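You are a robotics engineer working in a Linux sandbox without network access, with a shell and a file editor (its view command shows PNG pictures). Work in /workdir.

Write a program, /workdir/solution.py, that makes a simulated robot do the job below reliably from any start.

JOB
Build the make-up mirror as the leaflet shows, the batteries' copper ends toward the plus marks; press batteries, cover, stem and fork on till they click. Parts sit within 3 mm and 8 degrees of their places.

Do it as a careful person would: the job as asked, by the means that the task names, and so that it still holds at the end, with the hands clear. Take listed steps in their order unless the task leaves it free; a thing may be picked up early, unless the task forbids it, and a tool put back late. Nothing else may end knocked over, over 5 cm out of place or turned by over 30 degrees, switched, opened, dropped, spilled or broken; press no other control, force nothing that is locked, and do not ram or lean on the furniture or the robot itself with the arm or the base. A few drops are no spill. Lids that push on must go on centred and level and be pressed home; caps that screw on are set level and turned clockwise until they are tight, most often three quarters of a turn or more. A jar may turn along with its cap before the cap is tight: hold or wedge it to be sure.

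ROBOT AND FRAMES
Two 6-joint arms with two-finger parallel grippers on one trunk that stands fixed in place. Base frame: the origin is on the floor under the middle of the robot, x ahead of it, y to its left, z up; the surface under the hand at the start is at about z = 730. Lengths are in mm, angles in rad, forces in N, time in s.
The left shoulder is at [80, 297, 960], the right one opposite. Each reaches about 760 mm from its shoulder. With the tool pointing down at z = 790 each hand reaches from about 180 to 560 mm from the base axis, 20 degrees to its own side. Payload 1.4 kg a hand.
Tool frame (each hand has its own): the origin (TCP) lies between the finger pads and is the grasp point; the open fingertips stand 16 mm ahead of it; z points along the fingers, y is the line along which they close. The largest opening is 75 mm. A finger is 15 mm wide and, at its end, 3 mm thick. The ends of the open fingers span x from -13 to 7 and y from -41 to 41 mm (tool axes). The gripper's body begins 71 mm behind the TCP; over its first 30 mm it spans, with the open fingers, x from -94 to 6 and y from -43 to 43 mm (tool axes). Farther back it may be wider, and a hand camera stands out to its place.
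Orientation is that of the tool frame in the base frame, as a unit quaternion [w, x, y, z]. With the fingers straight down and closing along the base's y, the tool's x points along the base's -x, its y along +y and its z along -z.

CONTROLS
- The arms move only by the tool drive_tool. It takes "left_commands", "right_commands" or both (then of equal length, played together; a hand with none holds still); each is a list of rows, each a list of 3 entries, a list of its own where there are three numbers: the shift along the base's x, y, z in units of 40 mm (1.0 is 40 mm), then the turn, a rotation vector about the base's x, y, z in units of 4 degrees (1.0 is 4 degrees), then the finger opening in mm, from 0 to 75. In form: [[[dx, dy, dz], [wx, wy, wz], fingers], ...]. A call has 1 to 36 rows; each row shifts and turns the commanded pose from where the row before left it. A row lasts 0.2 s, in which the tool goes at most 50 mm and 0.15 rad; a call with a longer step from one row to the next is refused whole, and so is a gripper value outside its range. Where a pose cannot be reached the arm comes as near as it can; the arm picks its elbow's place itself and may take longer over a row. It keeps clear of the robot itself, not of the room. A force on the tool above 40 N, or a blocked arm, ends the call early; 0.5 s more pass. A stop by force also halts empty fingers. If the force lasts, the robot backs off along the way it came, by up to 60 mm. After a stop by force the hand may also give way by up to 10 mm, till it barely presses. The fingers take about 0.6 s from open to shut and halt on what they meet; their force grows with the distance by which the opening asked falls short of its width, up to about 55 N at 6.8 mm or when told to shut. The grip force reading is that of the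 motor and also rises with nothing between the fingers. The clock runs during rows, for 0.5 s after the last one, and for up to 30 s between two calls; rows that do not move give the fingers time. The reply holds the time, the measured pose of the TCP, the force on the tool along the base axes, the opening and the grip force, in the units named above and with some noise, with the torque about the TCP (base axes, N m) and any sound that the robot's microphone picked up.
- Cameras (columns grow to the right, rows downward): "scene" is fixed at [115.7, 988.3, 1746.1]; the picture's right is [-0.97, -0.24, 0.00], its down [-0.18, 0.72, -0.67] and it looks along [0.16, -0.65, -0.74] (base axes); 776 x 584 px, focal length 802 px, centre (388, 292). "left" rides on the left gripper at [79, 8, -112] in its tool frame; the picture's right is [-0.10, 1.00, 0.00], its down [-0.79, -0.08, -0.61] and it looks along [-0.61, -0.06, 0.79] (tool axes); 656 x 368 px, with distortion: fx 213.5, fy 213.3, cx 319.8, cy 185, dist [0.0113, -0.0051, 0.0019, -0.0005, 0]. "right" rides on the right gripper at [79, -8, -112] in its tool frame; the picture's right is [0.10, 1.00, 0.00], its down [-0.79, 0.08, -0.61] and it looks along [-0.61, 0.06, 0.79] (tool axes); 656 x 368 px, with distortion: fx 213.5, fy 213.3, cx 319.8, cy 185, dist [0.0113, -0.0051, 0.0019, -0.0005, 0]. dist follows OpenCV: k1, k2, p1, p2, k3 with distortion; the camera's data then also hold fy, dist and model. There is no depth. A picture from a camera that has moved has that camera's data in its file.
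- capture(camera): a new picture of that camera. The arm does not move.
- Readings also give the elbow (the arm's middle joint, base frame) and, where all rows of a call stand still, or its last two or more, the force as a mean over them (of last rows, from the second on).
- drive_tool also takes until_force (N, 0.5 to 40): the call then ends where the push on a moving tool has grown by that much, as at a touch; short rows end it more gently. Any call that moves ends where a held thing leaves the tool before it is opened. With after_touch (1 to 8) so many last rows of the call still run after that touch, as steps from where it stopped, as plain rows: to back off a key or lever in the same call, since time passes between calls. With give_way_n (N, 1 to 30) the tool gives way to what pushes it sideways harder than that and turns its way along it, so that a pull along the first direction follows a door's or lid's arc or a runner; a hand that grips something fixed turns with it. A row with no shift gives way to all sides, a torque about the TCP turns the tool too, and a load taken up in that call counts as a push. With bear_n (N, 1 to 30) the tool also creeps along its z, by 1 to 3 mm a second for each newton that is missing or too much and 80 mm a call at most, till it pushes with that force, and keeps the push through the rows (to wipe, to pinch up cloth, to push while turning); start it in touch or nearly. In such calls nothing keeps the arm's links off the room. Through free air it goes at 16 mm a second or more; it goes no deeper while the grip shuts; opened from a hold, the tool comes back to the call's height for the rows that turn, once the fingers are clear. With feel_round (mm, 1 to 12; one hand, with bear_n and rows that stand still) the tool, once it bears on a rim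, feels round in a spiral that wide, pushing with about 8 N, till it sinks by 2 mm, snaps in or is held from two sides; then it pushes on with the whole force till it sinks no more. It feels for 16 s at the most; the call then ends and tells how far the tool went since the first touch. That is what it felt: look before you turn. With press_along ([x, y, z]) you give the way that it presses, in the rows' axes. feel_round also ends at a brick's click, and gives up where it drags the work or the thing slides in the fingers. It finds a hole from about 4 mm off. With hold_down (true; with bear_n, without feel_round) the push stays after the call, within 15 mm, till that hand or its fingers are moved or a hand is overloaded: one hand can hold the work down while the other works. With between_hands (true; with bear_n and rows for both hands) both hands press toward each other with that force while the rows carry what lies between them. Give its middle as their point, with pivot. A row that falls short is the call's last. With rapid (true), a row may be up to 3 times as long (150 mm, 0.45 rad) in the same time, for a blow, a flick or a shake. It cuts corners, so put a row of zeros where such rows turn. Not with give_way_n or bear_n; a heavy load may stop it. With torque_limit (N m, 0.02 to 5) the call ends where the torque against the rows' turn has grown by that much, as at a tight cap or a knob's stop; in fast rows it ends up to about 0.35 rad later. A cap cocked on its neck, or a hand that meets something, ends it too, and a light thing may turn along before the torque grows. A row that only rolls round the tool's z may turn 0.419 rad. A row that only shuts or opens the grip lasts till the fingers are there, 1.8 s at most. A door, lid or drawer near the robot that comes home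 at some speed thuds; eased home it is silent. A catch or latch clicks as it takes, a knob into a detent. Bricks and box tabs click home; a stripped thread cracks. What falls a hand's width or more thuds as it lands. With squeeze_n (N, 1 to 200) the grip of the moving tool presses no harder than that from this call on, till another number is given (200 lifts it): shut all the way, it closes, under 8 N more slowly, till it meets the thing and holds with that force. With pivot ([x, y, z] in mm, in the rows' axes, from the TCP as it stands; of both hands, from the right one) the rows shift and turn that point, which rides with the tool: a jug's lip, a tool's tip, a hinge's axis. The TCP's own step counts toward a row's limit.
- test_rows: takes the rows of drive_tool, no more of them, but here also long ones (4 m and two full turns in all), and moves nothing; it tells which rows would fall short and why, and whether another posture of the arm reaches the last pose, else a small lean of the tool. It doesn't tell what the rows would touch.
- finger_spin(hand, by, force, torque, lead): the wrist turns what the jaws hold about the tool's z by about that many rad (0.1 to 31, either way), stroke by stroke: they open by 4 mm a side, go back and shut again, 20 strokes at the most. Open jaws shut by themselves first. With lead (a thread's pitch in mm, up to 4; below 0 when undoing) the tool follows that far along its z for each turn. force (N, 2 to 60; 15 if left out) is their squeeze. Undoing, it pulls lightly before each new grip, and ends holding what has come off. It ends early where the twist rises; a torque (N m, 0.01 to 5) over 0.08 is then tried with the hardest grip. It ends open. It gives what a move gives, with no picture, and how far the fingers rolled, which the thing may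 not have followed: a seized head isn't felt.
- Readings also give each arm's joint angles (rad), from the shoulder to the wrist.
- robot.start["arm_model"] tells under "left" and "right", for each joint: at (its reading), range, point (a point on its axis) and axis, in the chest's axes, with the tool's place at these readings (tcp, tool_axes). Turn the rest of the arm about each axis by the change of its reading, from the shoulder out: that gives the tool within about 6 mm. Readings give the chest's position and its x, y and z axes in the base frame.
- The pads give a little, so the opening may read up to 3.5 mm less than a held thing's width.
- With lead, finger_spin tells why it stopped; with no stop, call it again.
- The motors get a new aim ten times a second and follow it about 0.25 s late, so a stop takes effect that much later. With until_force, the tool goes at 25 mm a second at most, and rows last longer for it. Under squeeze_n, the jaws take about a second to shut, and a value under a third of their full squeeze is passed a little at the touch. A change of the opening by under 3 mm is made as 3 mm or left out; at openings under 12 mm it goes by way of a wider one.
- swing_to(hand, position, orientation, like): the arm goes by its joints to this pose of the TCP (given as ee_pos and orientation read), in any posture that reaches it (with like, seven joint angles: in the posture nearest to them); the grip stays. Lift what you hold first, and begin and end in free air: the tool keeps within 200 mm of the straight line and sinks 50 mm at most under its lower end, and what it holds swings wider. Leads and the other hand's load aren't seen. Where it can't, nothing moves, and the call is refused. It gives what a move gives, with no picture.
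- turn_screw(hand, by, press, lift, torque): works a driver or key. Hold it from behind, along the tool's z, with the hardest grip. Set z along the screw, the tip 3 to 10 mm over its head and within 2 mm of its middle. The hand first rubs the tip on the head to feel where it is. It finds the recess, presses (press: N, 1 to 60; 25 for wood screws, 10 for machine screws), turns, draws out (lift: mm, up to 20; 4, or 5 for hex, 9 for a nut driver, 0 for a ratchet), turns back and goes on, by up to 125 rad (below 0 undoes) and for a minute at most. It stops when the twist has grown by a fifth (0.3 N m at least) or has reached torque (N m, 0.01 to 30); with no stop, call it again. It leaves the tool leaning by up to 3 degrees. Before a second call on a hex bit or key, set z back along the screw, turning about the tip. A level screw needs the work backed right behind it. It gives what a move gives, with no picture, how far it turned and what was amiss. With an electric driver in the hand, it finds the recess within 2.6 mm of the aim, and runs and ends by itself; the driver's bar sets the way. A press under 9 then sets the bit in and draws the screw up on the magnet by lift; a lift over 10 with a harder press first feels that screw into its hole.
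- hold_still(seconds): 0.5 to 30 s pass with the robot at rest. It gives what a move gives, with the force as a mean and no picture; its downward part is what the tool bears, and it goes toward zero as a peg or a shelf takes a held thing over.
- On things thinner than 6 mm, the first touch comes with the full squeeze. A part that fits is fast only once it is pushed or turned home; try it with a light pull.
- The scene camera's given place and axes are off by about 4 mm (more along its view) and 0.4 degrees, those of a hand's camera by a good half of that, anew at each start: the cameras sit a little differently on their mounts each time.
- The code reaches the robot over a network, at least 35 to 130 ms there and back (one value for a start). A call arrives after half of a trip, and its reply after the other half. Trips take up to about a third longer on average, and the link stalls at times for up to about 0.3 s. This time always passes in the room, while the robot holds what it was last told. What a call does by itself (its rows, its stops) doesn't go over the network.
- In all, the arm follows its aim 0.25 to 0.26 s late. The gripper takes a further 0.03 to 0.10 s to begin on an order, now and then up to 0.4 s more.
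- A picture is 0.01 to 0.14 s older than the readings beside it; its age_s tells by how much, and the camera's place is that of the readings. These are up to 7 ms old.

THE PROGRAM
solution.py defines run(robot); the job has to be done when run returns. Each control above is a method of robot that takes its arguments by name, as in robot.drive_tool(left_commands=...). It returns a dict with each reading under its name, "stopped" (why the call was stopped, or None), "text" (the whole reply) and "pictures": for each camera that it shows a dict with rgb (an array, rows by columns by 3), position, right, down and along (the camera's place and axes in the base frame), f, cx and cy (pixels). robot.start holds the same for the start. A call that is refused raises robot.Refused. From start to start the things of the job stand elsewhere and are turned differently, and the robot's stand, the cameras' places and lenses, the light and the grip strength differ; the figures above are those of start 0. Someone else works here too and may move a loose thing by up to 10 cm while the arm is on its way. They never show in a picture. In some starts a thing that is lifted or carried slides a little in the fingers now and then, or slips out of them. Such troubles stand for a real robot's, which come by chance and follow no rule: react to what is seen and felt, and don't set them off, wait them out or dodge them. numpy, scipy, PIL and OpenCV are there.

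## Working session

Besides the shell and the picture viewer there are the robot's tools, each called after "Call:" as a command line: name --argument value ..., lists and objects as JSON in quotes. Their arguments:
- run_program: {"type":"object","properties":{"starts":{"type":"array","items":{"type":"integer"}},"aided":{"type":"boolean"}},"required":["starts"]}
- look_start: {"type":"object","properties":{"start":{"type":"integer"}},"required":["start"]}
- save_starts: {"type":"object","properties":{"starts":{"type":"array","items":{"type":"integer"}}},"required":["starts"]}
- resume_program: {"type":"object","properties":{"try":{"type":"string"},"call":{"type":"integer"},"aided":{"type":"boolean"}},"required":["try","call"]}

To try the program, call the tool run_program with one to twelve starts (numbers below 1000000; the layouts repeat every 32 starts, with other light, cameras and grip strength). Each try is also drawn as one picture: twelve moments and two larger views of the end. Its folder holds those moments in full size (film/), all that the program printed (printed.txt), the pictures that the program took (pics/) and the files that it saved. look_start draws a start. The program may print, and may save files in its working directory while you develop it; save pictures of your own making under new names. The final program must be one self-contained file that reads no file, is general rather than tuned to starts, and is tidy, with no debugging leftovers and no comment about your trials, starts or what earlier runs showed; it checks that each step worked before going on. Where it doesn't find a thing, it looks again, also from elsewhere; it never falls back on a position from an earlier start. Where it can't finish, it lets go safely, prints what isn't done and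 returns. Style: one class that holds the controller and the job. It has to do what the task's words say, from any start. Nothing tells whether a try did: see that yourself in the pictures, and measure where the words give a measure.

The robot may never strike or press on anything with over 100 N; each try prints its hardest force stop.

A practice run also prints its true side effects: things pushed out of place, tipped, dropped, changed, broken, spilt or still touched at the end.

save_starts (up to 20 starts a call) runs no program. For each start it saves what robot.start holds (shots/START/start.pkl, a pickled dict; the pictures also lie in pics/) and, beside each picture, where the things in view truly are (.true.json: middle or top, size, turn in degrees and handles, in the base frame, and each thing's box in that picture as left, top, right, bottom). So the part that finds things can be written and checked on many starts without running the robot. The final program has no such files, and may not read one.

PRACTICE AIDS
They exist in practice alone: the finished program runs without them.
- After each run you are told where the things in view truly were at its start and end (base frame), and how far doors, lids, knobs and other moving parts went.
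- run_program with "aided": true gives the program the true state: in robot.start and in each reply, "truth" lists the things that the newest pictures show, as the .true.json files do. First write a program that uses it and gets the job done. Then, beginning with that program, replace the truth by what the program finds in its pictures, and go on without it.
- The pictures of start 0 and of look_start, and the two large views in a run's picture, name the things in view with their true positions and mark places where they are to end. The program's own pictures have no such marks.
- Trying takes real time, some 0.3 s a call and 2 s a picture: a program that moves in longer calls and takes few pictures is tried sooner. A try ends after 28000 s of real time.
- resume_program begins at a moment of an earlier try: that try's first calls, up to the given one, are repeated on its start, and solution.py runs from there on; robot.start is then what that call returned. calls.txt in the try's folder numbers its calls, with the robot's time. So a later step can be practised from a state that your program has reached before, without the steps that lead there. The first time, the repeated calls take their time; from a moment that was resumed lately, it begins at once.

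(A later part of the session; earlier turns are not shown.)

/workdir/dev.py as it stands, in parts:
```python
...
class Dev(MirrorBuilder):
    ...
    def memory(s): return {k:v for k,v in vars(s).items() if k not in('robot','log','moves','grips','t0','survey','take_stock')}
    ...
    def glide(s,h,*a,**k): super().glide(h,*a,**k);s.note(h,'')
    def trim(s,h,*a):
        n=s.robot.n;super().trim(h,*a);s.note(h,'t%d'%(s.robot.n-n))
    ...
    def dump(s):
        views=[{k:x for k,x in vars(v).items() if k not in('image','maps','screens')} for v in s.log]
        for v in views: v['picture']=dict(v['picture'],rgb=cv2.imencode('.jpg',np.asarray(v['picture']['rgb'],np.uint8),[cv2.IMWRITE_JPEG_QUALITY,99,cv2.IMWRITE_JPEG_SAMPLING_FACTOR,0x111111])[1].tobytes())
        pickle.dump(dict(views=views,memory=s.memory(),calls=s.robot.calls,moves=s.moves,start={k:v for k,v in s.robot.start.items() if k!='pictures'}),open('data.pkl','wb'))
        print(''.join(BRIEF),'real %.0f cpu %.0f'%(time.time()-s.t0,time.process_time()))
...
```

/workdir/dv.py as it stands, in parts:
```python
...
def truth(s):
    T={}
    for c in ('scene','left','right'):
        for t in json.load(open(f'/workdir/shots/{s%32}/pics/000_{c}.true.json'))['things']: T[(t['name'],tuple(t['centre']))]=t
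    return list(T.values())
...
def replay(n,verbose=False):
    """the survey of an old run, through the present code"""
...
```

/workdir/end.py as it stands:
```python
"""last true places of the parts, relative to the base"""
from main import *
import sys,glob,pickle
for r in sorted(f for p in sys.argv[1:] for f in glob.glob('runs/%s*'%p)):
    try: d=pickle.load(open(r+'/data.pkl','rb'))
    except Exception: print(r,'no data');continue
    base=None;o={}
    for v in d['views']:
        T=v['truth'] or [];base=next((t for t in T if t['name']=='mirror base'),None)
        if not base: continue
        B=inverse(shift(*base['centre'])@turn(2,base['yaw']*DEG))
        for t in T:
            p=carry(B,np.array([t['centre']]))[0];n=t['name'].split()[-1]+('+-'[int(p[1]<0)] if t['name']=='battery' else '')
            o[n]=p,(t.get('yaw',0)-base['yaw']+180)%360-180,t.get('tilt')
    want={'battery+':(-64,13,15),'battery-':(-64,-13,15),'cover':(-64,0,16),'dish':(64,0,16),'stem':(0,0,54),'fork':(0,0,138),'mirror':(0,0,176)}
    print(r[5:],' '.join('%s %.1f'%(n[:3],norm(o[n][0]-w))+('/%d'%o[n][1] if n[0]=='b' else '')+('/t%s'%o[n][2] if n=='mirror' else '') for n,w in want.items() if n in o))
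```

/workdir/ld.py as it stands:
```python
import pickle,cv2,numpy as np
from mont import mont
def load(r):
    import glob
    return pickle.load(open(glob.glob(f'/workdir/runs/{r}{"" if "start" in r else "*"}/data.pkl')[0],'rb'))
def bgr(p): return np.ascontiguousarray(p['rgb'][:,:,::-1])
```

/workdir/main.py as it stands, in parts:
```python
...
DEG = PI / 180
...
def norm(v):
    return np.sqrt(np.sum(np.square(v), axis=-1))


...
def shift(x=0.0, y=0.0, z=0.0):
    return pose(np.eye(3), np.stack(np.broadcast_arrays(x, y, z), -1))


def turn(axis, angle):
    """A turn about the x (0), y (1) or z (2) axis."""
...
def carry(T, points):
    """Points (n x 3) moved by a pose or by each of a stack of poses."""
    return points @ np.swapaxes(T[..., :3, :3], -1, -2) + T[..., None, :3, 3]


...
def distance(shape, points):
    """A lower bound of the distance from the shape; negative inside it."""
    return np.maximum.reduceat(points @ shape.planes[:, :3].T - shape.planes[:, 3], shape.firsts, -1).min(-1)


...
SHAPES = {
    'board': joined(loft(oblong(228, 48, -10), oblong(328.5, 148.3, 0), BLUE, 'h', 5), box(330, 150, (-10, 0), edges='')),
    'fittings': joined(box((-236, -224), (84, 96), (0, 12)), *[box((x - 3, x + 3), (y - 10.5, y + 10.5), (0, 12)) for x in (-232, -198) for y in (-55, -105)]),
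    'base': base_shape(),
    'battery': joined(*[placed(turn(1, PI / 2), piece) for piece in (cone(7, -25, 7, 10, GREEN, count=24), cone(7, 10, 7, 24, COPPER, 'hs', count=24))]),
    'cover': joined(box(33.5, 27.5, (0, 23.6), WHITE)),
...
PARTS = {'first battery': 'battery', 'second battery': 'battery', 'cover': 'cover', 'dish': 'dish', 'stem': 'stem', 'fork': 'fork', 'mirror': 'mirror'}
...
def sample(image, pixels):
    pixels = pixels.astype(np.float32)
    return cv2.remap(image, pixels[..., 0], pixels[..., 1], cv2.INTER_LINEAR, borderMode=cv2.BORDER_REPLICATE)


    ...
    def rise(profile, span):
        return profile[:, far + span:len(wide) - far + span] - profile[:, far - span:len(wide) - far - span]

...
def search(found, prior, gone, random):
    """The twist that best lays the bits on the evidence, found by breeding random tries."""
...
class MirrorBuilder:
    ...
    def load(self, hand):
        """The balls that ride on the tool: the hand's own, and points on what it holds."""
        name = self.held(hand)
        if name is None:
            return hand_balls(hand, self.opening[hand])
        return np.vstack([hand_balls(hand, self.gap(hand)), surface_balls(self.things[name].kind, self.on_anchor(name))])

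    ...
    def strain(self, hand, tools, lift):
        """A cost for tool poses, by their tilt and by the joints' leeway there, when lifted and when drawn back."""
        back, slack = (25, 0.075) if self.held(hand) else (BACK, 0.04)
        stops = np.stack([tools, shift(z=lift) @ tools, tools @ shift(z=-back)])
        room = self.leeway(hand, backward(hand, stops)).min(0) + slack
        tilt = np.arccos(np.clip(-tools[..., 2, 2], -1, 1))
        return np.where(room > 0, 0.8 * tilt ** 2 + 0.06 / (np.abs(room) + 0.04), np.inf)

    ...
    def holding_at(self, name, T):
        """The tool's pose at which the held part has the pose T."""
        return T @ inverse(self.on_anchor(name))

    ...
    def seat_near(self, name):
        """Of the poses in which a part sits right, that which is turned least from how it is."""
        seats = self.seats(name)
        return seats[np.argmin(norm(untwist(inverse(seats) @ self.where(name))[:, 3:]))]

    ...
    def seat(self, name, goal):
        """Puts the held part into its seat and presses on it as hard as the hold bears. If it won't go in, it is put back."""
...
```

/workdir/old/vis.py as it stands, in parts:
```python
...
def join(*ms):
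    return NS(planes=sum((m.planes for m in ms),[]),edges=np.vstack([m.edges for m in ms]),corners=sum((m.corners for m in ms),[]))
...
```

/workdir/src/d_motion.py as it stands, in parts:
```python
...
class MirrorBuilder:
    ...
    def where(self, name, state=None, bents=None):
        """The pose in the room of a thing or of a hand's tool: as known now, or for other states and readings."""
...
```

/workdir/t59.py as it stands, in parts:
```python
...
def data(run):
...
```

Call:
run_program --starts '[159,160,161,162,163,164,165,166,167,168,169,170]' --aided true

```text
start 159: the simulator could not run this start; take another

start 160: the program ran to its end; ended at 655 s after 268 calls; force stops 0; side effects: none; picture: runs/057_start160/film.png
truly, at the start (base frame, mm): earring dish middle [373.0, -172.0, 752.0], turned 54.0 degrees; round mirror middle [502.0, -108.0, 799.0], turned -86.0 degrees; battery middle [230.0, 201.0, 737.0], turned -80.0 degrees; battery middle [381.0, 280.0, 747.0], turned 146.0 degrees; battery cover middle [557.0, 287.0, 749.0], turned 114.0 degrees; mirror stem middle [275.0, -112.0, 750.0], turned 122.0 degrees; mirror fork middle [483.0, 424.0, 749.0], turned 74.0 degrees; mirror base middle [422.0, 112.0, 758.0], turned -86.0 degrees; blue work board middle [402.0, 111.0, 766.0], turned -86.0 degrees
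truly, at the end (base frame, mm): earring dish middle [427.0, 49.0, 774.0], turned -19.0 degrees; round mirror middle [422.0, 111.0, 934.0], turned -87.0 degrees; battery cover middle [418.0, 176.0, 774.0], turned 94.0 degrees; mirror stem middle [422.0, 112.0, 812.0], turned -86.0 degrees; mirror fork middle [422.0, 112.0, 896.0], turned 94.0 degrees
+Pfirs +Pseco [94 cover slipped out of the fingers]+Pcove +dish ~+Pstem +Pfork +mirr dish  real 2057 cpu 100

start 161: the program ran to its end; ended at 561 s after 246 calls; force stops 0; side effects: none; picture: runs/057_start161/film.png
truly, at the start (base frame, mm): earring dish middle [423.0, -381.0, 746.0], turned -29.0 degrees; round mirror middle [540.0, -239.0, 799.0], turned -84.0 degrees; battery middle [436.0, 231.0, 747.0], turned 6.0 degrees; battery middle [436.0, 136.0, 747.0], turned 44.0 degrees; battery cover middle [274.0, 255.0, 752.0], turned 9.0 degrees; mirror stem middle [376.0, -216.0, 754.0], turned 0.0 degrees; mirror fork middle [506.0, 305.0, 749.0], turned 82.0 degrees; mirror base middle [450.0, -22.0, 758.0], turned -84.0 degrees; blue work board middle [430.0, -24.0, 766.0], turned -84.0 degrees
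truly, at the end (base frame, mm): earring dish middle [457.0, -86.0, 774.0], turned 94.0 degrees; round mirror middle [450.0, -21.0, 934.0], turned -83.0 degrees; mirror stem middle [451.0, -22.0, 812.0], turned 99.0 degrees; mirror fork middle [451.0, -22.0, 896.0], turned 97.0 degrees
+Pfirs +Pseco +Pcove +dish +Pstem +Pfork +mirr dish  real 1891 cpu 89

start 162: the program ran to its end; ended at 620 s after 263 calls; force stops 0; side effects: none; picture: runs/057_start162/film.png
truly, at the start (base frame, mm): earring dish middle [262.0, -217.0, 752.0], turned 79.0 degrees; round mirror middle [445.0, -153.0, 799.0], turned -89.0 degrees; battery middle [209.0, 253.0, 747.0], turned 17.0 degrees; battery middle [468.0, 133.0, 747.0], turned 41.0 degrees; battery cover middle [260.0, 339.0, 752.0], turned -176.0 degrees; mirror stem middle [385.0, -149.0, 754.0], turned 70.0 degrees; mirror fork middle [487.0, 315.0, 749.0], turned -15.0 degrees; mirror base middle [375.0, 70.0, 758.0], turned -89.0 degrees; blue work board middle [355.0, 70.0, 766.0], turned -89.0 degrees
truly, at the end (base frame, mm): earring dish middle [376.0, 7.0, 774.0], turned -17.0 degrees; round mirror middle [375.0, 71.0, 934.0], turned -89.0 degrees; battery cover middle [374.0, 134.0, 774.0], turned 91.0 degrees; mirror stem middle [375.0, 70.0, 812.0], turned 91.0 degrees; mirror fork middle [375.0, 70.0, 896.0], turned 91.0 degrees
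+Pfirs +Pseco [99 cover slipped out of the fingers]+Pcove +dish +Pstem +Pfork -+mirr dish  real 2020 cpu 93

start 163: the simulator could not run this start; take another

start 164: the program ran to its end; ended at 625 s after 265 calls; force stops 0; side effects: none; picture: runs/057_start164/film.png
truly, at the start (base frame, mm): earring dish middle [427.0, -185.0, 752.0], turned -70.0 degrees; round mirror middle [560.0, -115.0, 799.0], turned -87.0 degrees; battery middle [323.0, 346.0, 747.0], turned -179.0 degrees; battery middle [336.0, 183.0, 747.0], turned -20.0 degrees; battery cover middle [466.0, 365.0, 752.0], turned -179.0 degrees; mirror stem middle [514.0, -110.0, 754.0], turned -19.0 degrees; mirror fork middle [591.0, 392.0, 751.0], turned -58.0 degrees; mirror base middle [485.0, 107.0, 758.0], turned -87.0 degrees; blue work board middle [465.0, 106.0, 766.0], turned -87.0 degrees
truly, at the end (base frame, mm): earring dish middle [488.0, 44.0, 774.0], turned -84.0 degrees; round mirror middle [484.0, 108.0, 934.0], turned -87.0 degrees; battery cover middle [482.0, 171.0, 774.0], turned 92.0 degrees; mirror stem middle [485.0, 107.0, 812.0], turned -88.0 degrees; mirror fork middle [485.0, 107.0, 896.0], turned 93.0 degrees
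+Pfirs +Pseco +Pcove +dish ~+Pstem ~+Pfork +mirr dish  real 2023 cpu 100

start 165: the program ran to its end; ended at 769 s after 352 calls; force stops 0; side effects: none; picture: runs/057_start165/film.png
truly, at the start (base frame, mm): earring dish middle [390.0, -326.0, 752.0], turned 154.0 degrees; round mirror middle [564.0, -251.0, 799.0], turned -87.0 degrees; battery middle [511.0, 131.0, 747.0], turned -168.0 degrees; battery middle [587.0, 32.0, 747.0], turned -66.0 degrees; battery cover middle [347.0, 9.0, 752.0], turned 113.0 degrees; mirror stem middle [352.0, -177.0, 754.0], turned 7.0 degrees; mirror fork middle [543.0, 244.0, 750.0], turned 99.0 degrees
truly, at the end (base frame, mm): earring dish middle [493.0, -94.0, 774.0], turned 172.0 degrees; round mirror middle [490.0, -30.0, 934.0], turned -88.0 degrees; battery cover middle [487.0, 35.0, 774.0], turned 92.0 degrees; mirror stem middle [490.0, -29.0, 812.0], turned -88.0 degrees; mirror fork middle [490.0, -29.0, 896.0], turned 92.0 degrees; mirror base middle [490.0, -29.0, 758.0], turned -88.0 degrees; blue work board middle [470.0, -30.0, 766.0], turned -88.0 degrees; make-up mirror leaflet middle [814.0, -113.0, 863.0], turned -78.0 degrees
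CRASH KeyError('dev time limit') [('build', 2022), ('park', 1243), ('reach', 1230), ('follow', 1192)]
~+Pfirs ~+Pseco +Pcove +dish -----+Pstem ~~+Pfork +mirr dish  real 2401 cpu 118

start 166: the program ran to its end; ended at 696 s after 308 calls; force stops 0; side effects: none; picture: runs/057_start166/film.png
truly, at the start (base frame, mm): earring dish middle [408.0, -414.0, 747.0], turned 115.0 degrees; round mirror middle [565.0, -306.0, 799.0], turned -96.0 degrees; battery middle [665.0, -24.0, 744.0], turned -180.0 degrees; battery middle [548.0, 116.0, 747.0], turned -52.0 degrees; battery cover middle [372.0, 151.0, 751.0], turned 32.0 degrees; mirror stem middle [372.0, -104.0, 754.0], turned 35.0 degrees; mirror fork middle [538.0, 182.0, 751.0], turned 55.0 degrees; blue work board middle [503.0, -73.0, 766.0], turned -96.0 degrees; mirror base middle [523.0, -75.0, 758.0], turned -96.0 degrees
truly, at the end (base frame, mm): earring dish middle [503.0, -142.0, 774.0], turned -143.0 degrees; round mirror middle [511.0, -78.0, 934.0], turned -98.0 degrees; battery cover middle [520.0, -16.0, 774.0], turned 82.0 degrees; mirror stem middle [511.0, -79.0, 812.0], turned 172.0 degrees; mirror fork middle [511.0, -79.0, 896.0], turned 82.0 degrees
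~+Pfirs ~+Pseco +Pcove +dish +Pstem +Pfork D+mirr dish  real 2239 cpu 108

start 167: the program ran to its end; ended at 680 s after 297 calls; force stops 0; side effects: none; picture: runs/057_start167/film.png
truly, at the start (base frame, mm): earring dish middle [471.0, -295.0, 752.0], turned 22.0 degrees; round mirror middle [567.0, -256.0, 799.0], turned -84.0 degrees; battery middle [529.0, 173.0, 747.0], turned 61.0 degrees; battery middle [561.0, 27.0, 747.0], turned 68.0 degrees; battery cover middle [265.0, 192.0, 749.0], turned -4.0 degrees; mirror stem middle [431.0, -235.0, 754.0], turned -5.0 degrees; mirror fork middle [323.0, 68.0, 749.0], turned -5.0 degrees; mirror base middle [477.0, -40.0, 758.0], turned -84.0 degrees; blue work board middle [457.0, -42.0, 766.0], turned -84.0 degrees
truly, at the end (base frame, mm): earring dish middle [484.0, -103.0, 774.0], turned -164.0 degrees; round mirror middle [477.0, -39.0, 934.0], turned -84.0 degrees; battery cover middle [470.0, 24.0, 774.0], turned -84.0 degrees; mirror stem middle [477.0, -39.0, 812.0], turned -85.0 degrees; mirror fork middle [477.0, -39.0, 896.0], turned 96.0 degrees
~~+Pfirs +Pseco +Pcove -+dish +Pstem +Pfork +mirr dish  real 2153 cpu 97

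start 168: the program ran to its end; ended at 709 s after 291 calls; force stops 0; side effects: none; picture: runs/057_start168/film.png
truly, at the start (base frame, mm): earring dish middle [295.0, -201.0, 749.0], turned -69.0 degrees; round mirror middle [533.0, -116.0, 799.0], turned -84.0 degrees; battery middle [555.0, 184.0, 747.0], turned -17.0 degrees; battery middle [262.0, 145.0, 737.0], turned -88.0 degrees; battery cover middle [321.0, 200.0, 752.0], turned -84.0 degrees; mirror stem middle [690.0, -31.0, 744.0], turned 34.0 degrees; mirror fork middle [387.0, 284.0, 751.0], turned -65.0 degrees; mirror base middle [446.0, 101.0, 758.0], turned -84.0 degrees; blue work board middle [426.0, 99.0, 766.0], turned -84.0 degrees
truly, at the end (base frame, mm): earring dish middle [453.0, 37.0, 774.0], turned 15.0 degrees; round mirror middle [446.0, 102.0, 934.0], turned -85.0 degrees; battery cover middle [440.0, 165.0, 774.0], turned -85.0 degrees; mirror stem middle [446.0, 102.0, 812.0], turned 95.0 degrees; mirror fork middle [446.0, 102.0, 896.0], turned 95.0 degrees
~+Pfirs +Pseco +Pcove +dish ~+Pstem ~+Pfork +mirr dish  real 2172 cpu 115

start 169: the program ran to its end; ended at 637 s after 275 calls; force stops 0; side effects: none; picture: runs/057_start169/film.png
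truly, at the start (base frame, mm): earring dish middle [346.0, -416.0, 748.0], turned -28.0 degrees; round mirror middle [491.0, -297.0, 799.0], turned -89.0 degrees; battery middle [195.0, 125.0, 737.0], turned 127.0 degrees; battery middle [377.0, 155.0, 747.0], turned 179.0 degrees; battery cover middle [270.0, -14.0, 752.0], turned -73.0 degrees; mirror stem middle [517.0, -126.0, 754.0], turned 137.0 degrees; mirror fork middle [287.0, 244.0, 746.0], turned -24.0 degrees; mirror base middle [421.0, -73.0, 758.0], turned -89.0 degrees; blue work board middle [401.0, -73.0, 766.0], turned -89.0 degrees
truly, at the end (base frame, mm): earring dish middle [423.0, -136.0, 774.0], turned 77.0 degrees; round mirror middle [421.0, -73.0, 934.0], turned -90.0 degrees; battery cover middle [420.0, -9.0, 774.0], turned -89.0 degrees; mirror stem middle [421.0, -73.0, 812.0], turned -179.0 degrees; mirror fork middle [421.0, -73.0, 896.0], turned 91.0 degrees
~+Pfirs +Pseco -+Pcove +dish +Pstem +Pfork -+mirr dish  real 2074 cpu 100

start 170: the program did not end by itself; ended at 306 s after 150 calls; force stops 0; side effects: none; picture: runs/057_start170/film.png
truly, at the start (base frame, mm): earring dish middle [365.0, -375.0, 747.0], turned 81.0 degrees; round mirror middle [509.0, -264.0, 799.0], turned -95.0 degrees; battery middle [393.0, 231.0, 747.0], turned 166.0 degrees; battery middle [628.0, 133.0, 737.0], turned 93.0 degrees; battery cover middle [295.0, 51.0, 750.0], turned 166.0 degrees; mirror stem middle [400.0, -272.0, 754.0], turned -38.0 degrees; mirror fork middle [508.0, 121.0, 751.0], turned -35.0 degrees; mirror base middle [465.0, -34.0, 758.0], turned -95.0 degrees; blue work board middle [445.0, -32.0, 766.0], turned -95.0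 degrees
truly, at the end (base frame, mm): earring dish middle [461.0, -98.0, 774.0], turned 153.0 degrees; round mirror middle [510.0, -264.0, 799.0], turned -95.0 degrees; battery cover middle [471.0, 30.0, 774.0], turned -95.0 degrees; mirror stem middle [400.0, -272.0, 754.0], turned -38.0 degrees; mirror fork middle [508.0, 121.0, 751.0], turned -35.0 degrees; mirror base middle [465.0, -34.0, 758.0], turned -95.0 degrees; blue work board middle [445.0, -32.0, 766.0], turned -95.0 degrees; make-up mirror leaflet middle [772.0, -195.0, 863.0], turned -95.0 degrees
```

```bash
cd /workdir && export OMP_NUM_THREADS=1 OPENBLAS_NUM_THREADS=1; python end.py 057
```

```text
runs/057_start159 no data
057_start160 bat 0.9/0 bat 0.4/0 cov 0.5 dis 1.0 ste 0.0 for 0.0 mir 1.0/t0
057_start161 bat 1.2/0 bat 0.5/0 cov 1.5 dis 0.8 ste 0.0 for 0.0 mir 1.4/t0
057_start162 bat 0.8/0 bat 0.3/0 cov 0.1 dis 1.0 ste 0.0 for 0.0 mir 1.0/t0
runs/057_start163 no data
057_start164 bat 0.7/-1 bat 1.1/0 cov 0.4 dis 1.0 ste 0.0 for 0.0 mir 1.4/t0
057_start165 bat 1.0/0 bat 0.9/0 cov 0.8 dis 1.3 ste 0.0 for 0.0 mir 1.0/t0
057_start166 bat 0.6/0 bat 0.2/0 cov 0.4 dis 1.0 ste 0.0 for 0.0 mir 1.0/t0
057_start167 bat 0.2/0 bat 0.5/0 cov 0.7 dis 0.5 ste 0.0 for 0.0 mir 0.0/t0
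057_start168 bat 0.8/0 bat 0.7/-1 cov 0.9 dis 1.4 ste 0.0 for 0.0 mir 0.0/t0
057_start169 bat 0.2/1 bat 0.3/0 cov 0.1 dis 1.3 ste 0.0 for 0.0 mir 0.0/t0
runs/057_start170 no data
```

```bash
cd /workdir; free -m; nproc; for s in 159 163 170; do ls runs/057_start$s | head -8 | tr '\n' ' '; echo; cat runs/057_start$s/printed.txt | tail -5; tail -3 runs/057_start$s/log.txt; tail -2 runs/057_start$s/calls.txt | cut -c1-200; done; dmesg 2>/dev/null | grep -i -E "oom|killed" | tail -5
```

```text
               total        used        free      shared  buff/cache   available
Mem:            3984         388        3237          13         599        3596
Swap:              0           0           0
2
ck_40.pkl ck_49.pkl ck_63.pkl log.txt pics printed.txt solution.py 
  61 press True 2 10N[-0.8  1.3 -4.6]
  63 first battery DONE  t=142
  63 plan second l w14 tilt 10 0 cost 3.0 seat
ck_40.pkl ck_49.pkl ck_63.pkl log.txt pics printed.txt solution.py 
  61 press True 2 9N[ 0.6  0.3 -6.1]
  63 first battery DONE  t=148
  63 plan second l w14 tilt 1 0 cost 1.3 seat
calls.txt ck_114.pkl ck_117.pkl ck_123.pkl ck_131.pkl ck_146.pkl ck_150.pkl ck_41.pkl 
  123 plan dish r w57 tilt 0 0 cost 0.3 seat
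  143 peck True t4(1.3 -0.5 12.7) (1.7 0.3 1.0) (1.5 0.3 1.0)
  150 dish DONE [ 0.6  1.1  0.9  0.1 -0.   0.1] t=304
149 303.9 s drive_tool
150 305.6 s capturetail: cannot open 'runs/057_start159/calls.txt' for reading: No such file or directory
tail: cannot open 'runs/057_start163/calls.txt' for reading: No such file or directory
```

```bash
cd /workdir; export OMP_NUM_THREADS=1 OPENBLAS_NUM_THREADS=1; grep -n "maps\b\|maps\[" src/*.py | cut -c1-170; ./ed <<'EOF'
@@ d_motion
<<<<
            i, j, local = i[near], j[near], local[near]
            for k in range(0, len(i), 20000):
                np.minimum.at(least, i[k:k + 20000], distance(shape, local[k:k + 20000]) - radii[j[k:k + 20000]])
====
            np.minimum.at(least, i[near], distance(shape, local[near]) - radii[j[near]])
>>>>
@@ b_shapes
<<<<
    return np.maximum.reduceat(points @ shape.planes[:, :3].T - shape.planes[:, 3], shape.firsts, -1).min(-1)
====
    batches = np.array_split(points.reshape(-1, 3), 1 + points.size // 3000)
    heights = (batch @ shape.planes[:, :3].T - shape.planes[:, 3] for batch in batches)
    return np.concatenate([np.maximum.reduceat(h, shape.firsts, 1).min(1) for h in heights]).reshape(points.shape[:-1])
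>>>>
@@ c_vision
<<<<
    """How much each pixel looks like each material."""
====
    """How much each pixel looks like each material, from 0 to 255."""
>>>>
<<<<
{material: m.astype(np.float32) for material, m in maps.items()}
====
{material: np.rint(255 * m).astype(np.uint8) for material, m in maps.items()}
>>>>
<<<<
rise(sample(likeness, pixels[mine]), far)
====
rise(sample(likeness, pixels[mine]) / 255, far)
>>>>
<<<<
np.array([sample(view.maps[m], pixels) for m in materials])
====
np.array([sample(view.maps[m], pixels) for m in materials]) / 255
>>>>
@@ dev.py
<<<<
LIMIT=2400
====
LIMIT=3600
>>>>
<<<<
v.picture=s.robot.last['pictures'][h];
====
v.picture=dict(s.robot.last['pictures'][h]);v.picture['rgb']=cv2.imencode('.jpg',np.asarray(v.picture['rgb'],np.uint8),[cv2.IMWRITE_JPEG_QUALITY,99,cv2.IMWRITE_JPEG_SAMPLING_FACTOR,0x111111])[1].tobytes();
>>>>
[[[[ for v in views: v['picture']=dict ... pickle.dump(dict(views
]]]]
EOF
python t93.py
```

```text
src/a_geo.py:19:MAP = 950  # how far maps of the room extend
src/c_vision.py:9:def material_maps(image):
src/c_vision.py:22:    maps = {BLUE: blue, PINK: (1 - blue) * (1 - wood) * ramp(total, 0.45, 0.9),
src/c_vision.py:26:    return {material: m.astype(np.float32) for material, m in maps.items()}
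src/c_vision.py:31:    return dict(image=image, maps=material_maps(image), dist=picture['dist'],
src/c_vision.py:114:    for material, likeness in view.maps.items():
src/c_vision.py:257:        sums += weight * np.array([sample(view.maps[m], pixels) for m in materials])
src/c_vision.py:275:    materials = sorted({s.material for s in solids} & set(views[0].maps))
bare 12
import 85
grips 87 90
first battery 36 7.8s; second battery 16 0.9s; cover 14 0.5s; dish 15 0.7s; stem 27 10.5s; fork 49 7.9s; mirror 230 1.7s; 137 349
first battery 31 6.1s; second battery 44 6.2s; cover 14 0.5s; dish 15 0.8s; stem 104 5.8s; fork 15 3.1s; mirror 181 0.5s; 137 349
```

```bash
cd /workdir; export OMP_NUM_THREADS=1 OPENBLAS_NUM_THREADS=1; ./ed <<'EOF'
@@ a_geo
<<<<
def steps(first, last, step):
    return np.arange(first, last + step / 2, step)
====
def steps(first, last, step):
    return np.arange(first, last + step / 2, step)


def in_batches(function, rows):
    """The function's values for many rows, worked out a few at a time to spare memory."""
    return np.concatenate([function(batch) for batch in np.array_split(rows, 1 + len(rows) // 1500)])
>>>>
@@ b_shapes
[[[[ batches = np.array_split ... def screened
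    def least(batch):
        return np.maximum.reduceat(batch @ shape.planes[:, :3].T - shape.planes[:, 3], shape.firsts, 1).min(1)

    return in_batches(least, points.reshape(-1, 3)).reshape(points.shape[:-1])


]]]]
@@ f_plan
<<<<
costs[ok] + self.strain(hand, tools[ok], lift)
====
costs[ok] + in_batches(lambda batch: self.strain(hand, batch, lift), tools[ok])
>>>>
EOF
python t93.py; cat > t94.py <<'EOF'
"""survey regression: errors of the found parts"""
from dv import *
import resource,sys
for n in map(int,sys.argv[1:]):
    s=replay(n);s=s[0] if isinstance(s,tuple) else s;T=truth(n)
    print(n,[int(min(norm(np.array(t['centre'])[:2]-carry(s.where(k),(SHAPES[PARTS[k]].low+SHAPES[PARTS[k]].high)[None]/2)[0,:2]) for t in T)) if k in s.things else None for k in PARTS],end=' ',flush=True)
print(resource.getrusage(0).ru_maxrss//1024)
EOF
tail -12 dv.py; time python t94.py $(seq 0 31)
```

```text
bare 12
import 85
grips 87 90
first battery 36 7.6s; second battery 16 0.9s; cover 14 0.5s; dish 15 0.7s; stem 27 9.2s; fork 29 7.0s; mirror 72 1.5s; 90 176
first battery 31 5.8s; second battery 36 5.7s; cover 14 0.4s; dish 15 0.6s; stem 59 4.6s; fork 15 2.5s; mirror 72 0.3s; 91 177
    s=MirrorBuilder(Fake(dict(start=pickle.load(open('/workdir/shots/0/start.pkl','rb')),views=[dict(hand=p['hand'],picture=p) for p in P])));s.robot=None
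    s.mount=pickle.load(open('/workdir/cache/k_030_start56.pkl','rb'))['mount'];views=[]
    for p in P[2:]:
        v=make_view(p,None);h=v.hand=p['hand'];o=other_hand(h);v.gaps={h:0,o:0};v.scores={};q=backward(h,given(p)@inverse(s.mount[h]))
        v.bents={h:q+flex(burden(h,q)),o:HIGH+(.75 if o=='left' else -.75,0,0,0,0,0)};views.append(v)
    s.aim(*views[:2]);s.put('parts','unseen parts',np.eye(4));s.peer=list;s.put('board','board',find_board(views[:2]),spread((25,25,0),(0,0,6)))
    for v in views[:2]: s.absorb(v)
    board=s.where('board')
    s.put('base','base',board@shift(0,20),spread((1.5,1.5,0),(0,0,.5)),'board');s.put('fittings','fittings',board,anchor='board')
    s.put('rack','rack',board@shift(225,85),anchor='board');s.put('mirror','mirror',board@shift(225,85,59),spread(1,1.5),'board')
    for v in views[2:]: s.absorb(v)
    return s,views
0 [None, None, None, None, None, None, 0] 1 [None, None, None, None, None, None, 3] 2 [None, None, None, None, None, None, 2] 3 [None, None, None, None, None, None, 0] 4 [None, None, None, None, None, None, 4] 5 [None, None, None, None, None, None, 2] 6 [None, None, None, None, None, None, 0] 7 [None, None, None, None, None, None, 0] 8 [None, None, None, None, None, None, 2] 9 [None, None, None, None, None, None, 2] 10 [None, None, None, None, None, None, 0] 11 [None, None, None, None, None, None, 1] 12 [None, None, None, None, None, None, 5] 13 [None, None, None, None, None, None, 2] 14 [None, None, None, None, None, None, 1] 15 [None, None, None, None, None, None, 2] 16 [None, None, None, None, None, None, 5] 17 [None, None, None, None, None, None, 5] 18 [None, None, None, None, None, None, 0] 19 [None, None, None, None, None, None, 3] 20 [None, None, None, None, None, None, 1] 21 [None, None, None, None, None, None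, 1] 22 [None, None, None, None, None, None, 2] 23 [None, None, None, None, None, None, 1] 24 [None, None, None, None, None, None, 1] 25 [None, None, None, None, None, None, 2] 26 [None, None, None, None, None, None, 0] 27 [None, None, None, None, None, None, 2] 28 [None, None, None, None, None, None, 1] 29 [None, None, None, None, None, None, 4] 30 [None, None, None, None, None, None, 1] 31 [None, None, None, None, None, None, 0] 202
real	1m19.766s
user	1m18.060s
sys	0m0.508s
```

```bash
cd /workdir; export OMP_NUM_THREADS=1 OPENBLAS_NUM_THREADS=1; for r in 057_start165 056_start152 055_start146; do sed -n '/dish DONE/,/stem DONE/p' runs/$r/log.txt | grep -v "dish DONE" | cut -c1-170; done; cat tr.py; python tr.py 057_start165 stem 170 250 | cut -c1-150
```

```text
  167 plan stem r w18 tilt 41 50 cost 3.9 seat
  189 peck False t1(-0.7 0.5 20.3) (-0.3 1.1 14.1) j(0.8 0.7 13.6) j(1.0 0.7 13.4)
  198 peck False t2(-0.5 0.3 19.4) (-0.5 0.4 14.5) j(-0.2 -0.4 14.0) j(0.3 -0.2 13.9)
  206 peck False t1(0.6 -0.4 18.6) (-0.3 0.0 13.9) j(-0.0 -0.7 13.6) j(0.2 -0.6 13.5)
  217 peck False t3(0.8 -0.9 24.5) (-0.9 -0.2 13.9) j(-1.5 -1.0 13.8) j(-0.8 -0.6 13.9)
  225 peck False t2(-0.7 1.4 18.6) (-0.9 3.3 16.0) j(2.4 6.1 16.2)
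  234 peck True t4(-2.9 -2.0 25.9) (0.3 -0.0 9.2) (0.4 0.3 1.9)
  239 press True 4 20N[ 1.4  1.5 -0.5]
  241 stem DONE  t=493
  149 plan stem r w18 tilt 32 70 cost 4.0 seat
  152 plan stem r w18 tilt 30 70 cost 4.1 seat
  173 peck False t1(0.6 0.2 22.0) (-0.9 1.1 13.4) j(-0.6 0.9 13.9) j(0.1 1.2 14.0)
  180 peck False t0(0.7 0.2 19.9) (0.1 1.1 14.1) j(1.5 1.5 14.8) j(1.4 1.4 14.9)
  187 peck False t0(-0.6 -0.7 21.0) (-0.6 0.6 13.9) j(0.4 0.9 14.3) j(2.1 1.9 14.6)
  193 peck True t0(-0.2 -0.2 21.5) (-0.8 0.0 7.9) (-0.1 1.0 2.5)
  197 press True 3 17N[ 2.  -2.5  1. ]
  200 stem DONE  t=395
  143 plan stem r w18 tilt 18 70 cost 3.6 seat
  166 peck False t3(0.1 -0.1 23.8) (0.2 -0.1 13.5) j(-1.4 -0.6 13.2) j(-1.8 -1.0 13.3)
  176 peck False t3(-0.1 -0.2 20.7) (0.3 -0.3 12.7) j(-2.0 -1.1 12.4) j(-1.5 -1.0 12.5)
  185 peck False t1(-0.9 0.5 22.4) (-0.7 0.3 13.3) j(-2.2 -1.2 12.4) j(-1.0 -0.5 12.3) j(-2.4 -1.5 12.2)
  195 peck True t2(-0.3 -0.9 21.0) (-1.3 -0.3 13.2) j(-1.7 -1.4 10.7) j(-1.5 -1.3 8.7) (0.2 -0.4 1.5)
  201 press True 5 24N[-2.2  3.8 -5.6]
  204 stem DONE  t=393
"""tr.py run name a b: estimate against truth, in the base's frame"""
from dv import *
import sys
d=load(sys.argv[1]);n=sys.argv[2];np.set_printoptions(precision=1)
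for x in d['views']:
    if int(sys.argv[3])<=x['call']<=int(sys.argv[4]) and n in x.get('after',{}):
        k,T=x['after'][n];t=[t for t in x['truth'] or [] if t['name'].endswith(k)];c=carry(T,((SHAPES[k].low+SHAPES[k].high)/2)[None])[0]
        t=min(t,key=lambda t:norm(c-t['centre'])) if t else None
        print(x['call'],x['hand'][0],' '.join('%s%.2f'%(m[:3],s[0]) for m,s in x['scores'].items()),'est',c,'tilt %.0f yaw %.0f'%(np.arccos(min(1,T[2,2]))/DEG,np.arctan2(T[1,0],T[0,0])/DEG),t and ('err',c-t['centre'],t.get('tilt'),t.get('yaw')),'gap',x['gaps'][x['hand']])
170 r boa0.53 bas0.41 ste0.41 est [ 353.8 -176.2  754.2] tilt 92 yaw -172 ('err', array([1.8, 0.8, 0.2]), 92, 7.0) gap 42.1
172 r boa0.44 bas0.42 ste0.42 est [ 354.  -176.2  754.3] tilt 92 yaw -172 ('err', array([2. , 0.8, 0.3]), 92, 7.0) gap 42.1
176 r boa0.52 bas0.40 ste0.35 est [ 356.2 -176.4  783.2] tilt 92 yaw -171 ('err', array([2.2, 0.6, 0.2]), 92, 9.0) gap 16.9
179 r boa0.57 bas0.73 ste0.40 est [493.6 -28.4 860.3] tilt 0 yaw 93 ('err', array([1.6, 1.6, 1.3]), 0, -90.0) gap 16.9
181 r boa0.56 bas0.73 ste0.39 est [493.7 -28.2 839.6] tilt 0 yaw 92 ('err', array([1.7, 1.8, 1.6]), 0, -90.0) gap 16.9
183 l boa0.44 bas0.41 ste0.63 est [493.8 -28.4 839.3] tilt 0 yaw 96 ('err', array([1.8, 1.6, 1.3]), 0, -90.0) gap 0.0
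190 r boa0.58 bas0.74 ste0.38 est [489.7 -29.4 836.2] tilt 1 yaw 92 ('err', array([1.7, 1.6, 0.2]), 0, -93.0) gap 16.9
191 l boa0.43 bas0.40 ste0.65 est [489.6 -29.3 836.6] tilt 1 yaw 92 ('err', array([1.6, 1.7, 0.6]), 0, -93.0) gap 0.0
199 r boa0.59 bas0.74 ste0.40 est [491.7 -29.2 840. ] tilt 1 yaw 92 ('err', array([1.7, 0.8, 1. ]), 1, -93.0) gap 16.9
200 l boa0.45 bas0.43 ste0.64 est [491.5 -29.2 839.8] tilt 1 yaw 92 ('err', array([1.5, 0.8, 0.8]), 1, -93.0) gap 0.0
207 r boa0.60 bas0.75 ste0.42 est [492.6 -29.9 839.2] tilt 1 yaw 92 ('err', array([1.6, 1.1, 0.2]), 1, -92.0) gap 16.9
209 l boa0.43 bas0.45 ste0.52 est [492.4 -29.5 839.2] tilt 1 yaw 92 ('err', array([1.4, 1.5, 0.2]), 1, -92.0) gap 0.0
218 r boa0.56 bas0.73 ste0.39 est [493.1 -30.2 839.1] tilt 0 yaw 92 ('err', array([1.1, 1.8, 1.1]), 0, -93.0) gap 16.9
219 l boa0.43 bas0.45 ste0.52 est [493.1 -30.2 838.9] tilt 0 yaw 92 ('err', array([1.1, 1.8, 0.9]), 0, -93.0) gap 0.0
226 r boa0.56 bas0.73 ste0.39 est [492.6 -29.5 838.4] tilt 0 yaw 92 ('err', array([0.6, 1.5, 0.4]), 1, -92.0) gap 16.9
227 l boa0.44 bas0.46 ste0.52 est [492.6 -29.4 838.2] tilt 0 yaw 88 ('err', array([1.6, 1.6, 0.2]), 1, -92.0) gap 0.0
245 l boa0.63 bas0.54 for0.45 est [490.7 -27.8 811.5] tilt 0 yaw -87 ('err', array([ 0.7,  1.2, -0.5]), 0, -88.0) gap 32.0
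247 l boa0.63 for0.45 est [490.9 -27.8 811.5] tilt 0 yaw -88 ('err', array([ 0.9,  1.2, -0.5]), 0, -88.0) gap 32.0
```

```bash
cd /workdir; export OMP_NUM_THREADS=1 OPENBLAS_NUM_THREADS=1; cat > t95.py <<'EOF'
"""roll error of the stem (estimate relative to base) before each peck"""
from main import *
import glob,re,pickle,sys
for r in sorted(f for p in sys.argv[1:] for f in glob.glob('runs/%s*'%p)):
    try: d=pickle.load(open(r+'/data.pkl','rb'));L=open(r+'/log.txt').read()
    except Exception: continue
    m=re.search(r'dish DONE(.*?)stem DONE',L,re.S)
    if not m: continue
    o=[]
    for n,ok in re.findall(r'(\d+) peck (\w+)',m[1]):
        V=[v for v in d['views'] if v['call']<int(n)];v=V[-1]
        t=[t for t in v['truth'] if t['name']=='mirror stem'];b=[t for w in V for t in w['truth'] if t['name']=='mirror base']
        if not t: continue
        y=lambda k:np.arctan2(*v['after'][k][1][1::-1,0])/DEG
        o.append('%s%+.0f'%(ok[0],(y('stem')-y('base')-t[0]['yaw']+b[-1]['yaw']+45)%90-45))
    print(r[14:],' '.join(o),end='; ')
EOF
python t95.py 04 05
```

```text
111 T-0; 112 T+0; 113 T-0; 115 F-4 F-8 T+0; 116 T+0; 117 F+0 F+1 T+3; 118 F-0 T-0; 120 T-3; 119 T+0; 121 T-1; 122 T+0; 148 T-1; 123 T+1; 124 T+3; 125 T-0; 180 F+1 T+1; 128 T-0; 212 T+0; 216 F-10 F-10 T+1; 218 T+0; 129 T-1; 130 T-0; 131 T+1; 132 T-0; 133 T-1; 134 T+1; 135 F+0 F-3 F-0 T-0; 136 T-0; 137 T-1; 138 T-2; 139 T+1; 141 T+0; 142 T-1; 143 T+2; 144 T-1; 145 T-0; 146 F+4 F+4 F+3 T+2; 147 T-1; 149 F+7 T+1; 150 T-1; 151 T+1; 152 F+6 F+6 F+4 T-1; 153 F+6 F+1 T+2; 154 F-3 F-5 F-4 T+2; 155 T+1; 156 T-2; 157 T+0; 158 T+0; 160 T+0; 161 T-3; 162 T-0; 164 T+1; 165 F+7 F+6 F+6 F+5 F+5 T-0; 166 T-1; 167 T+2; 168 T-0; 169 T+1; 
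```

```bash
cd /workdir; ./ed <<'EOF'
@@ b_shapes
<<<<
HOVER = 12.0
====

# By how many degrees the stem is turned at each try to set it on its peg: pictures hardly show how its square socket lies.
STEM_TURNS = (0, 0, 5, -5, 0, 9, -9)
HOVER = 12.0
>>>>
@@ g_hand
<<<<
    def over_seat(self, name, height, aside=(0, 0)):
        """The tool's pose at which the held part is so high over its seat."""
        return self.holding_at(name, shift(*aside, height) @ self.seat_near(name))
====
    def over_seat(self, name, height, turned=0.0, aside=(0, 0)):
        """The tool's pose at which the held part is so high over its seat."""
        return self.holding_at(name, shift(*aside, height) @ self.seat_near(name) @ turn(2, turned))
>>>>
<<<<
    def peck(self, name, aside):
====
    def peck(self, name, turned, aside):
>>>>
[[[[ self.glide(hand, self.over_seat(name, how.rim + 6, aside), 4.0) ... for force, below in
        above = self.over_seat(name, how.rim + 6, turned, aside)
        self.glide(hand, above, 4.0)
        self.trim(hand, above, shift(z=how.rim) @ self.seat_near(name), (1.2, 1.2, 5))
        self.glide(hand, self.over_seat(name, how.caught - 3, turned, aside), 4.0, free=False)
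]]]]
<<<<
self.over_seat(name, -3), 4.0
====
self.over_seat(name, -3, turned), 4.0
>>>>
<<<<
        for attempt in range(6):
====
        for attempt, turned in enumerate(STEM_TURNS):
>>>>
<<<<
attempt == 3):
====
attempt % 3 == 1):
>>>>
<<<<
self.peck(name, self.random.normal(size=2) * 0.3 * attempt)
====
self.peck(name, turned * DEG * (name == 'stem'), self.random.normal(size=2) * 0.25 * attempt)
>>>>
@@ dev.py
<<<<
    def peck(s,name,aside):
====
    def peck(s,name,*aside):
>>>>
<<<<
super().peck(name,aside)
====
super().peck(name,*aside)
>>>>
EOF
```

```text
(no output)
```

Call:
run_program --starts '[171,172,173,174,175,176,177,178]' --aided true

```text
start 171: the program ran to its end; ended at 659 s after 290 calls; force stops 0; side effects: none; picture: runs/058_start171/film.png
truly, at the start (base frame, mm): earring dish middle [232.0, -310.0, 751.0], turned -121.0 degrees; round mirror middle [467.0, -252.0, 799.0], turned -87.0 degrees; battery middle [559.0, 57.0, 737.0], turned 50.0 degrees; battery middle [478.0, 205.0, 747.0], turned -91.0 degrees; battery cover middle [218.0, 78.0, 752.0], turned 80.0 degrees; mirror stem middle [226.0, -228.0, 749.0], turned 150.0 degrees; mirror fork middle [303.0, 283.0, 751.0], turned 14.0 degrees; mirror base middle [390.0, -31.0, 758.0], turned -87.0 degrees; blue work board middle [370.0, -32.0, 766.0], turned -87.0 degrees; make-up mirror leaflet middle [693.0, 18.0, 863.0], turned -76.0 degrees
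truly, at the end (base frame, mm): earring dish middle [393.0, -95.0, 774.0], turned -9.0 degrees; round mirror middle [389.0, -30.0, 934.0], turned -87.0 degrees; battery cover middle [386.0, 33.0, 774.0], turned 93.0 degrees; mirror stem middle [390.0, -31.0, 812.0], turned -177.0 degrees; mirror fork middle [390.0, -31.0, 896.0], turned 93.0 degrees
+Pfirs ~+Pseco ~+Pcove +dish ~+Pstem +Pfork +mirr dish  real 1325 cpu 74

start 172: the program ran to its end; ended at 679 s after 323 calls; force stops 0; side effects: none; picture: runs/058_start172/film.png
truly, at the start (base frame, mm): earring dish middle [401.0, -348.0, 752.0], turned -70.0 degrees; round mirror middle [621.0, -259.0, 799.0], turned -87.0 degrees; battery middle [357.0, -3.0, 742.0], turned -148.0 degrees; battery middle [383.0, 107.0, 747.0], turned -164.0 degrees; battery cover middle [451.0, 273.0, 752.0], turned -108.0 degrees; mirror stem middle [556.0, -233.0, 754.0], turned 102.0 degrees; mirror fork middle [575.0, 210.0, 751.0], turned -67.0 degrees
truly, at the end (base frame, mm): earring dish middle [514.0, -116.0, 774.0], turned 29.0 degrees; round mirror middle [515.0, -52.0, 934.0], turned -93.0 degrees; battery cover middle [517.0, 13.0, 774.0], turned 88.0 degrees; mirror stem middle [515.0, -51.0, 812.0], turned -92.0 degrees; mirror fork middle [515.0, -51.0, 896.0], turned 87.0 degrees
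+Pfirs +Pseco +Pcove +dish ~+Pstem ~+Pfork D+mirr dish  real 1392 cpu 63

start 173: the program ran to its end; ended at 529 s after 243 calls; force stops 0; side effects: none; picture: runs/058_start173/film.png
truly, at the start (base frame, mm): earring dish middle [352.0, -280.0, 746.0], turned 63.0 degrees; round mirror middle [531.0, -144.0, 799.0], turned -88.0 degrees; battery middle [552.0, 188.0, 747.0], turned -106.0 degrees; battery middle [608.0, 319.0, 737.0], turned -55.0 degrees; battery cover middle [575.0, 111.0, 752.0], turned 173.0 degrees; mirror stem middle [469.0, -101.0, 754.0], turned -93.0 degrees; mirror fork middle [381.0, 398.0, 750.0], turned -29.0 degrees; mirror base middle [457.0, 78.0, 758.0], turned -88.0 degrees; blue work board middle [437.0, 77.0, 766.0], turned -88.0 degrees
truly, at the end (base frame, mm): earring dish middle [460.0, 14.0, 774.0], turned 137.0 degrees; round mirror middle [457.0, 78.0, 934.0], turned -87.0 degrees; battery cover middle [454.0, 142.0, 774.0], turned 92.0 degrees; mirror stem middle [457.0, 78.0, 812.0], turned -178.0 degrees; mirror fork middle [457.0, 78.0, 896.0], turned 92.0 degrees
+Pfirs +Pseco +Pcove +dish +Pstem +Pfork +mirr dish  real 1087 cpu 44

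start 174: the program ran to its end; ended at 644 s after 304 calls; force stops 0; side effects: none; picture: runs/058_start174/film.png
truly, at the start (base frame, mm): earring dish middle [372.0, -245.0, 752.0], turned 75.0 degrees; round mirror middle [461.0, -228.0, 799.0], turned -95.0 degrees; battery middle [429.0, 247.0, 747.0], turned 127.0 degrees; battery middle [249.0, 159.0, 737.0], turned 75.0 degrees; battery cover middle [298.0, 319.0, 752.0], turned 64.0 degrees; mirror stem middle [552.0, -42.0, 749.0], turned 84.0 degrees; mirror fork middle [597.0, 242.0, 747.0], turned 96.0 degrees; mirror base middle [417.0, 2.0, 758.0], turned -95.0 degrees; blue work board middle [397.0, 4.0, 766.0], turned -95.0 degrees
truly, at the end (base frame, mm): earring dish middle [412.0, -62.0, 774.0], turned 100.0 degrees; round mirror middle [417.0, 2.0, 934.0], turned -97.0 degrees; battery cover middle [423.0, 66.0, 774.0], turned -96.0 degrees; mirror stem middle [417.0, 2.0, 812.0], turned 84.0 degrees; mirror fork middle [417.0, 2.0, 896.0], turned 84.0 degrees
~+Pfirs +Pseco [111 cover slipped out of the fingers]+Pcove +dish ~+Pstem ~+Pfork +mirr dish  real 1298 cpu 65

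start 175: the program ran to its end; ended at 717 s after 336 calls; force stops 0; side effects: none; picture: runs/058_start175/film.png
truly, at the start (base frame, mm): earring dish middle [316.0, -205.0, 752.0], turned -123.0 degrees; round mirror middle [530.0, -161.0, 799.0], turned -92.0 degrees; battery middle [449.0, 253.0, 747.0], turned 157.0 degrees; battery middle [321.0, 135.0, 747.0], turned -65.0 degrees; battery cover middle [588.0, 98.0, 752.0], turned 22.0 degrees; mirror stem middle [478.0, -113.0, 754.0], turned -7.0 degrees; mirror fork middle [587.0, 260.0, 750.0], turned 134.0 degrees
truly, at the end (base frame, mm): earring dish middle [471.0, 2.0, 774.0], turned -11.0 degrees; round mirror middle [472.0, 65.0, 934.0], turned -91.0 degrees; battery cover middle [473.0, 130.0, 774.0], turned -92.0 degrees; mirror stem middle [472.0, 66.0, 812.0], turned 89.0 degrees; mirror fork middle [472.0, 66.0, 896.0], turned 89.0 degrees
+Pfirs +Pseco +Pcove +dish +Pstem ~-------[259 fork does not go into its seat]+Pfork +mirr dish  real 1543 cpu 60

start 176: the program ran to its end; ended at 729 s after 367 calls; force stops 0; side effects: none; picture: runs/058_start176/film.png
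truly, at the start (base frame, mm): earring dish middle [440.0, -376.0, 752.0], turned 67.0 degrees; round mirror middle [557.0, -344.0, 799.0], turned -92.0 degrees; battery middle [363.0, 128.0, 747.0], turned -97.0 degrees; battery middle [366.0, -9.0, 747.0], turned -66.0 degrees; battery cover middle [636.0, -91.0, 751.0], turned -174.0 degrees; mirror stem middle [356.0, -334.0, 754.0], turned 165.0 degrees; mirror fork middle [563.0, 168.0, 751.0], turned 159.0 degrees
truly, at the end (base frame, mm): earring dish middle [501.0, -181.0, 774.0], turned 81.0 degrees; round mirror middle [503.0, -117.0, 934.0], turned -92.0 degrees; battery cover middle [506.0, -53.0, 774.0], turned -92.0 degrees; mirror stem middle [503.0, -117.0, 812.0], turned -90.0 degrees; mirror fork middle [503.0, -117.0, 896.0], turned 88.0 degrees
~+Pfirs +Pseco --+Pcove +dish +Pstem -------[277 fork does not go into its seat]-+Pfork +mirr dish  real 1601 cpu 59

start 177: the program ran to its end; ended at 694 s after 311 calls; force stops 0; side effects: none; picture: runs/058_start177/film.png
truly, at the start (base frame, mm): earring dish middle [360.0, -337.0, 752.0], turned -33.0 degrees; round mirror middle [489.0, -293.0, 799.0], turned -88.0 degrees; battery middle [380.0, 90.0, 747.0], turned -98.0 degrees; battery middle [525.0, 199.0, 747.0], turned -89.0 degrees; battery cover middle [599.0, -8.0, 742.0], turned -58.0 degrees; mirror stem middle [548.0, -129.0, 749.0], turned 17.0 degrees; mirror fork middle [513.0, 80.0, 749.0], turned -61.0 degrees; mirror base middle [415.0, -71.0, 758.0], turned -88.0 degrees; blue work board middle [395.0, -72.0, 766.0], turned -88.0 degrees
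truly, at the end (base frame, mm): earring dish middle [417.0, -135.0, 774.0], turned -8.0 degrees; round mirror middle [415.0, -70.0, 934.0], turned -88.0 degrees; battery cover middle [412.0, -7.0, 774.0], turned -88.0 degrees; mirror stem middle [415.0, -71.0, 812.0], turned -177.0 degrees; mirror fork middle [415.0, -71.0, 896.0], turned -87.0 degrees
+Pfirs +Pseco +Pcove [122 dish slipped out of the fingers]+dish ~+Pstem [201 ree way for the right arm]~[214 fork slipped out of the fingers]~+Pfork +mirr dish  real 1377 cpu 74

start 178: the program ran to its end; ended at 552 s after 275 calls; force stops 0; side effects: none; picture: runs/058_start178/film.png
truly, at the start (base frame, mm): earring dish middle [463.0, -310.0, 752.0], turned -105.0 degrees; round mirror middle [594.0, -254.0, 799.0], turned -86.0 degrees; battery middle [385.0, 65.0, 747.0], turned -163.0 degrees; battery middle [614.0, 209.0, 747.0], turned -127.0 degrees; battery cover middle [473.0, 130.0, 752.0], turned -160.0 degrees; mirror stem middle [356.0, -202.0, 750.0], turned -140.0 degrees; mirror fork middle [507.0, 258.0, 751.0], turned 23.0 degrees
truly, at the end (base frame, mm): earring dish middle [504.0, -104.0, 774.0], turned -84.0 degrees; round mirror middle [502.0, -41.0, 934.0], turned -89.0 degrees; battery cover middle [500.0, 24.0, 774.0], turned 92.0 degrees; mirror stem middle [502.0, -40.0, 812.0], turned -177.0 degrees; mirror fork middle [502.0, -40.0, 896.0], turned 92.0 degrees
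+Pfirs +Pseco +Pcove +dish +Pstem +Pfork D+mirr dish  real 1195 cpu 59
```

```bash
cd /workdir && export OMP_NUM_THREADS=1 OPENBLAS_NUM_THREADS=1; python end.py 058; python t95.py 058
```

```text
058_start171 bat 0.8/0 bat 0.7/0 cov 0.7 dis 0.4 ste 0.0 for 0.0 mir 1.4/t0
058_start172 bat 0.6/0 bat 0.5/0 cov 0.2 dis 1.6 ste 0.0 for 0.0 mir 1.0/t0
058_start173 bat 0.9/0 bat 1.4/0 cov 0.8 dis 0.8 ste 0.0 for 0.0 mir 0.0/t0
058_start174 bat 0.6/-1 bat 0.4/0 cov 0.5 dis 0.6 ste 0.0 for 0.0 mir 0.0/t0
058_start175 bat 1.3/1 bat 1.4/0 cov 1.2 dis 1.2 ste 0.0 for 0.0 mir 1.0/t0
058_start176 bat 0.9/-1 bat 1.0/0 cov 0.8 dis 0.2 ste 0.0 for 0.0 mir 0.0/t0
058_start177 bat 1.0/0 bat 0.9/0 cov 0.8 dis 0.2 ste 0.0 for 0.0 mir 1.0/t0
058_start178 bat 0.5/0 bat 0.6/0 cov 0.2 dis 0.2 ste 0.0 for 0.0 mir 1.0/t0
171 T+0; 172 T-0; 173 T-1; 174 T+2; 175 T-0; 176 T-2; 177 T-1; 178 T-1; 
```

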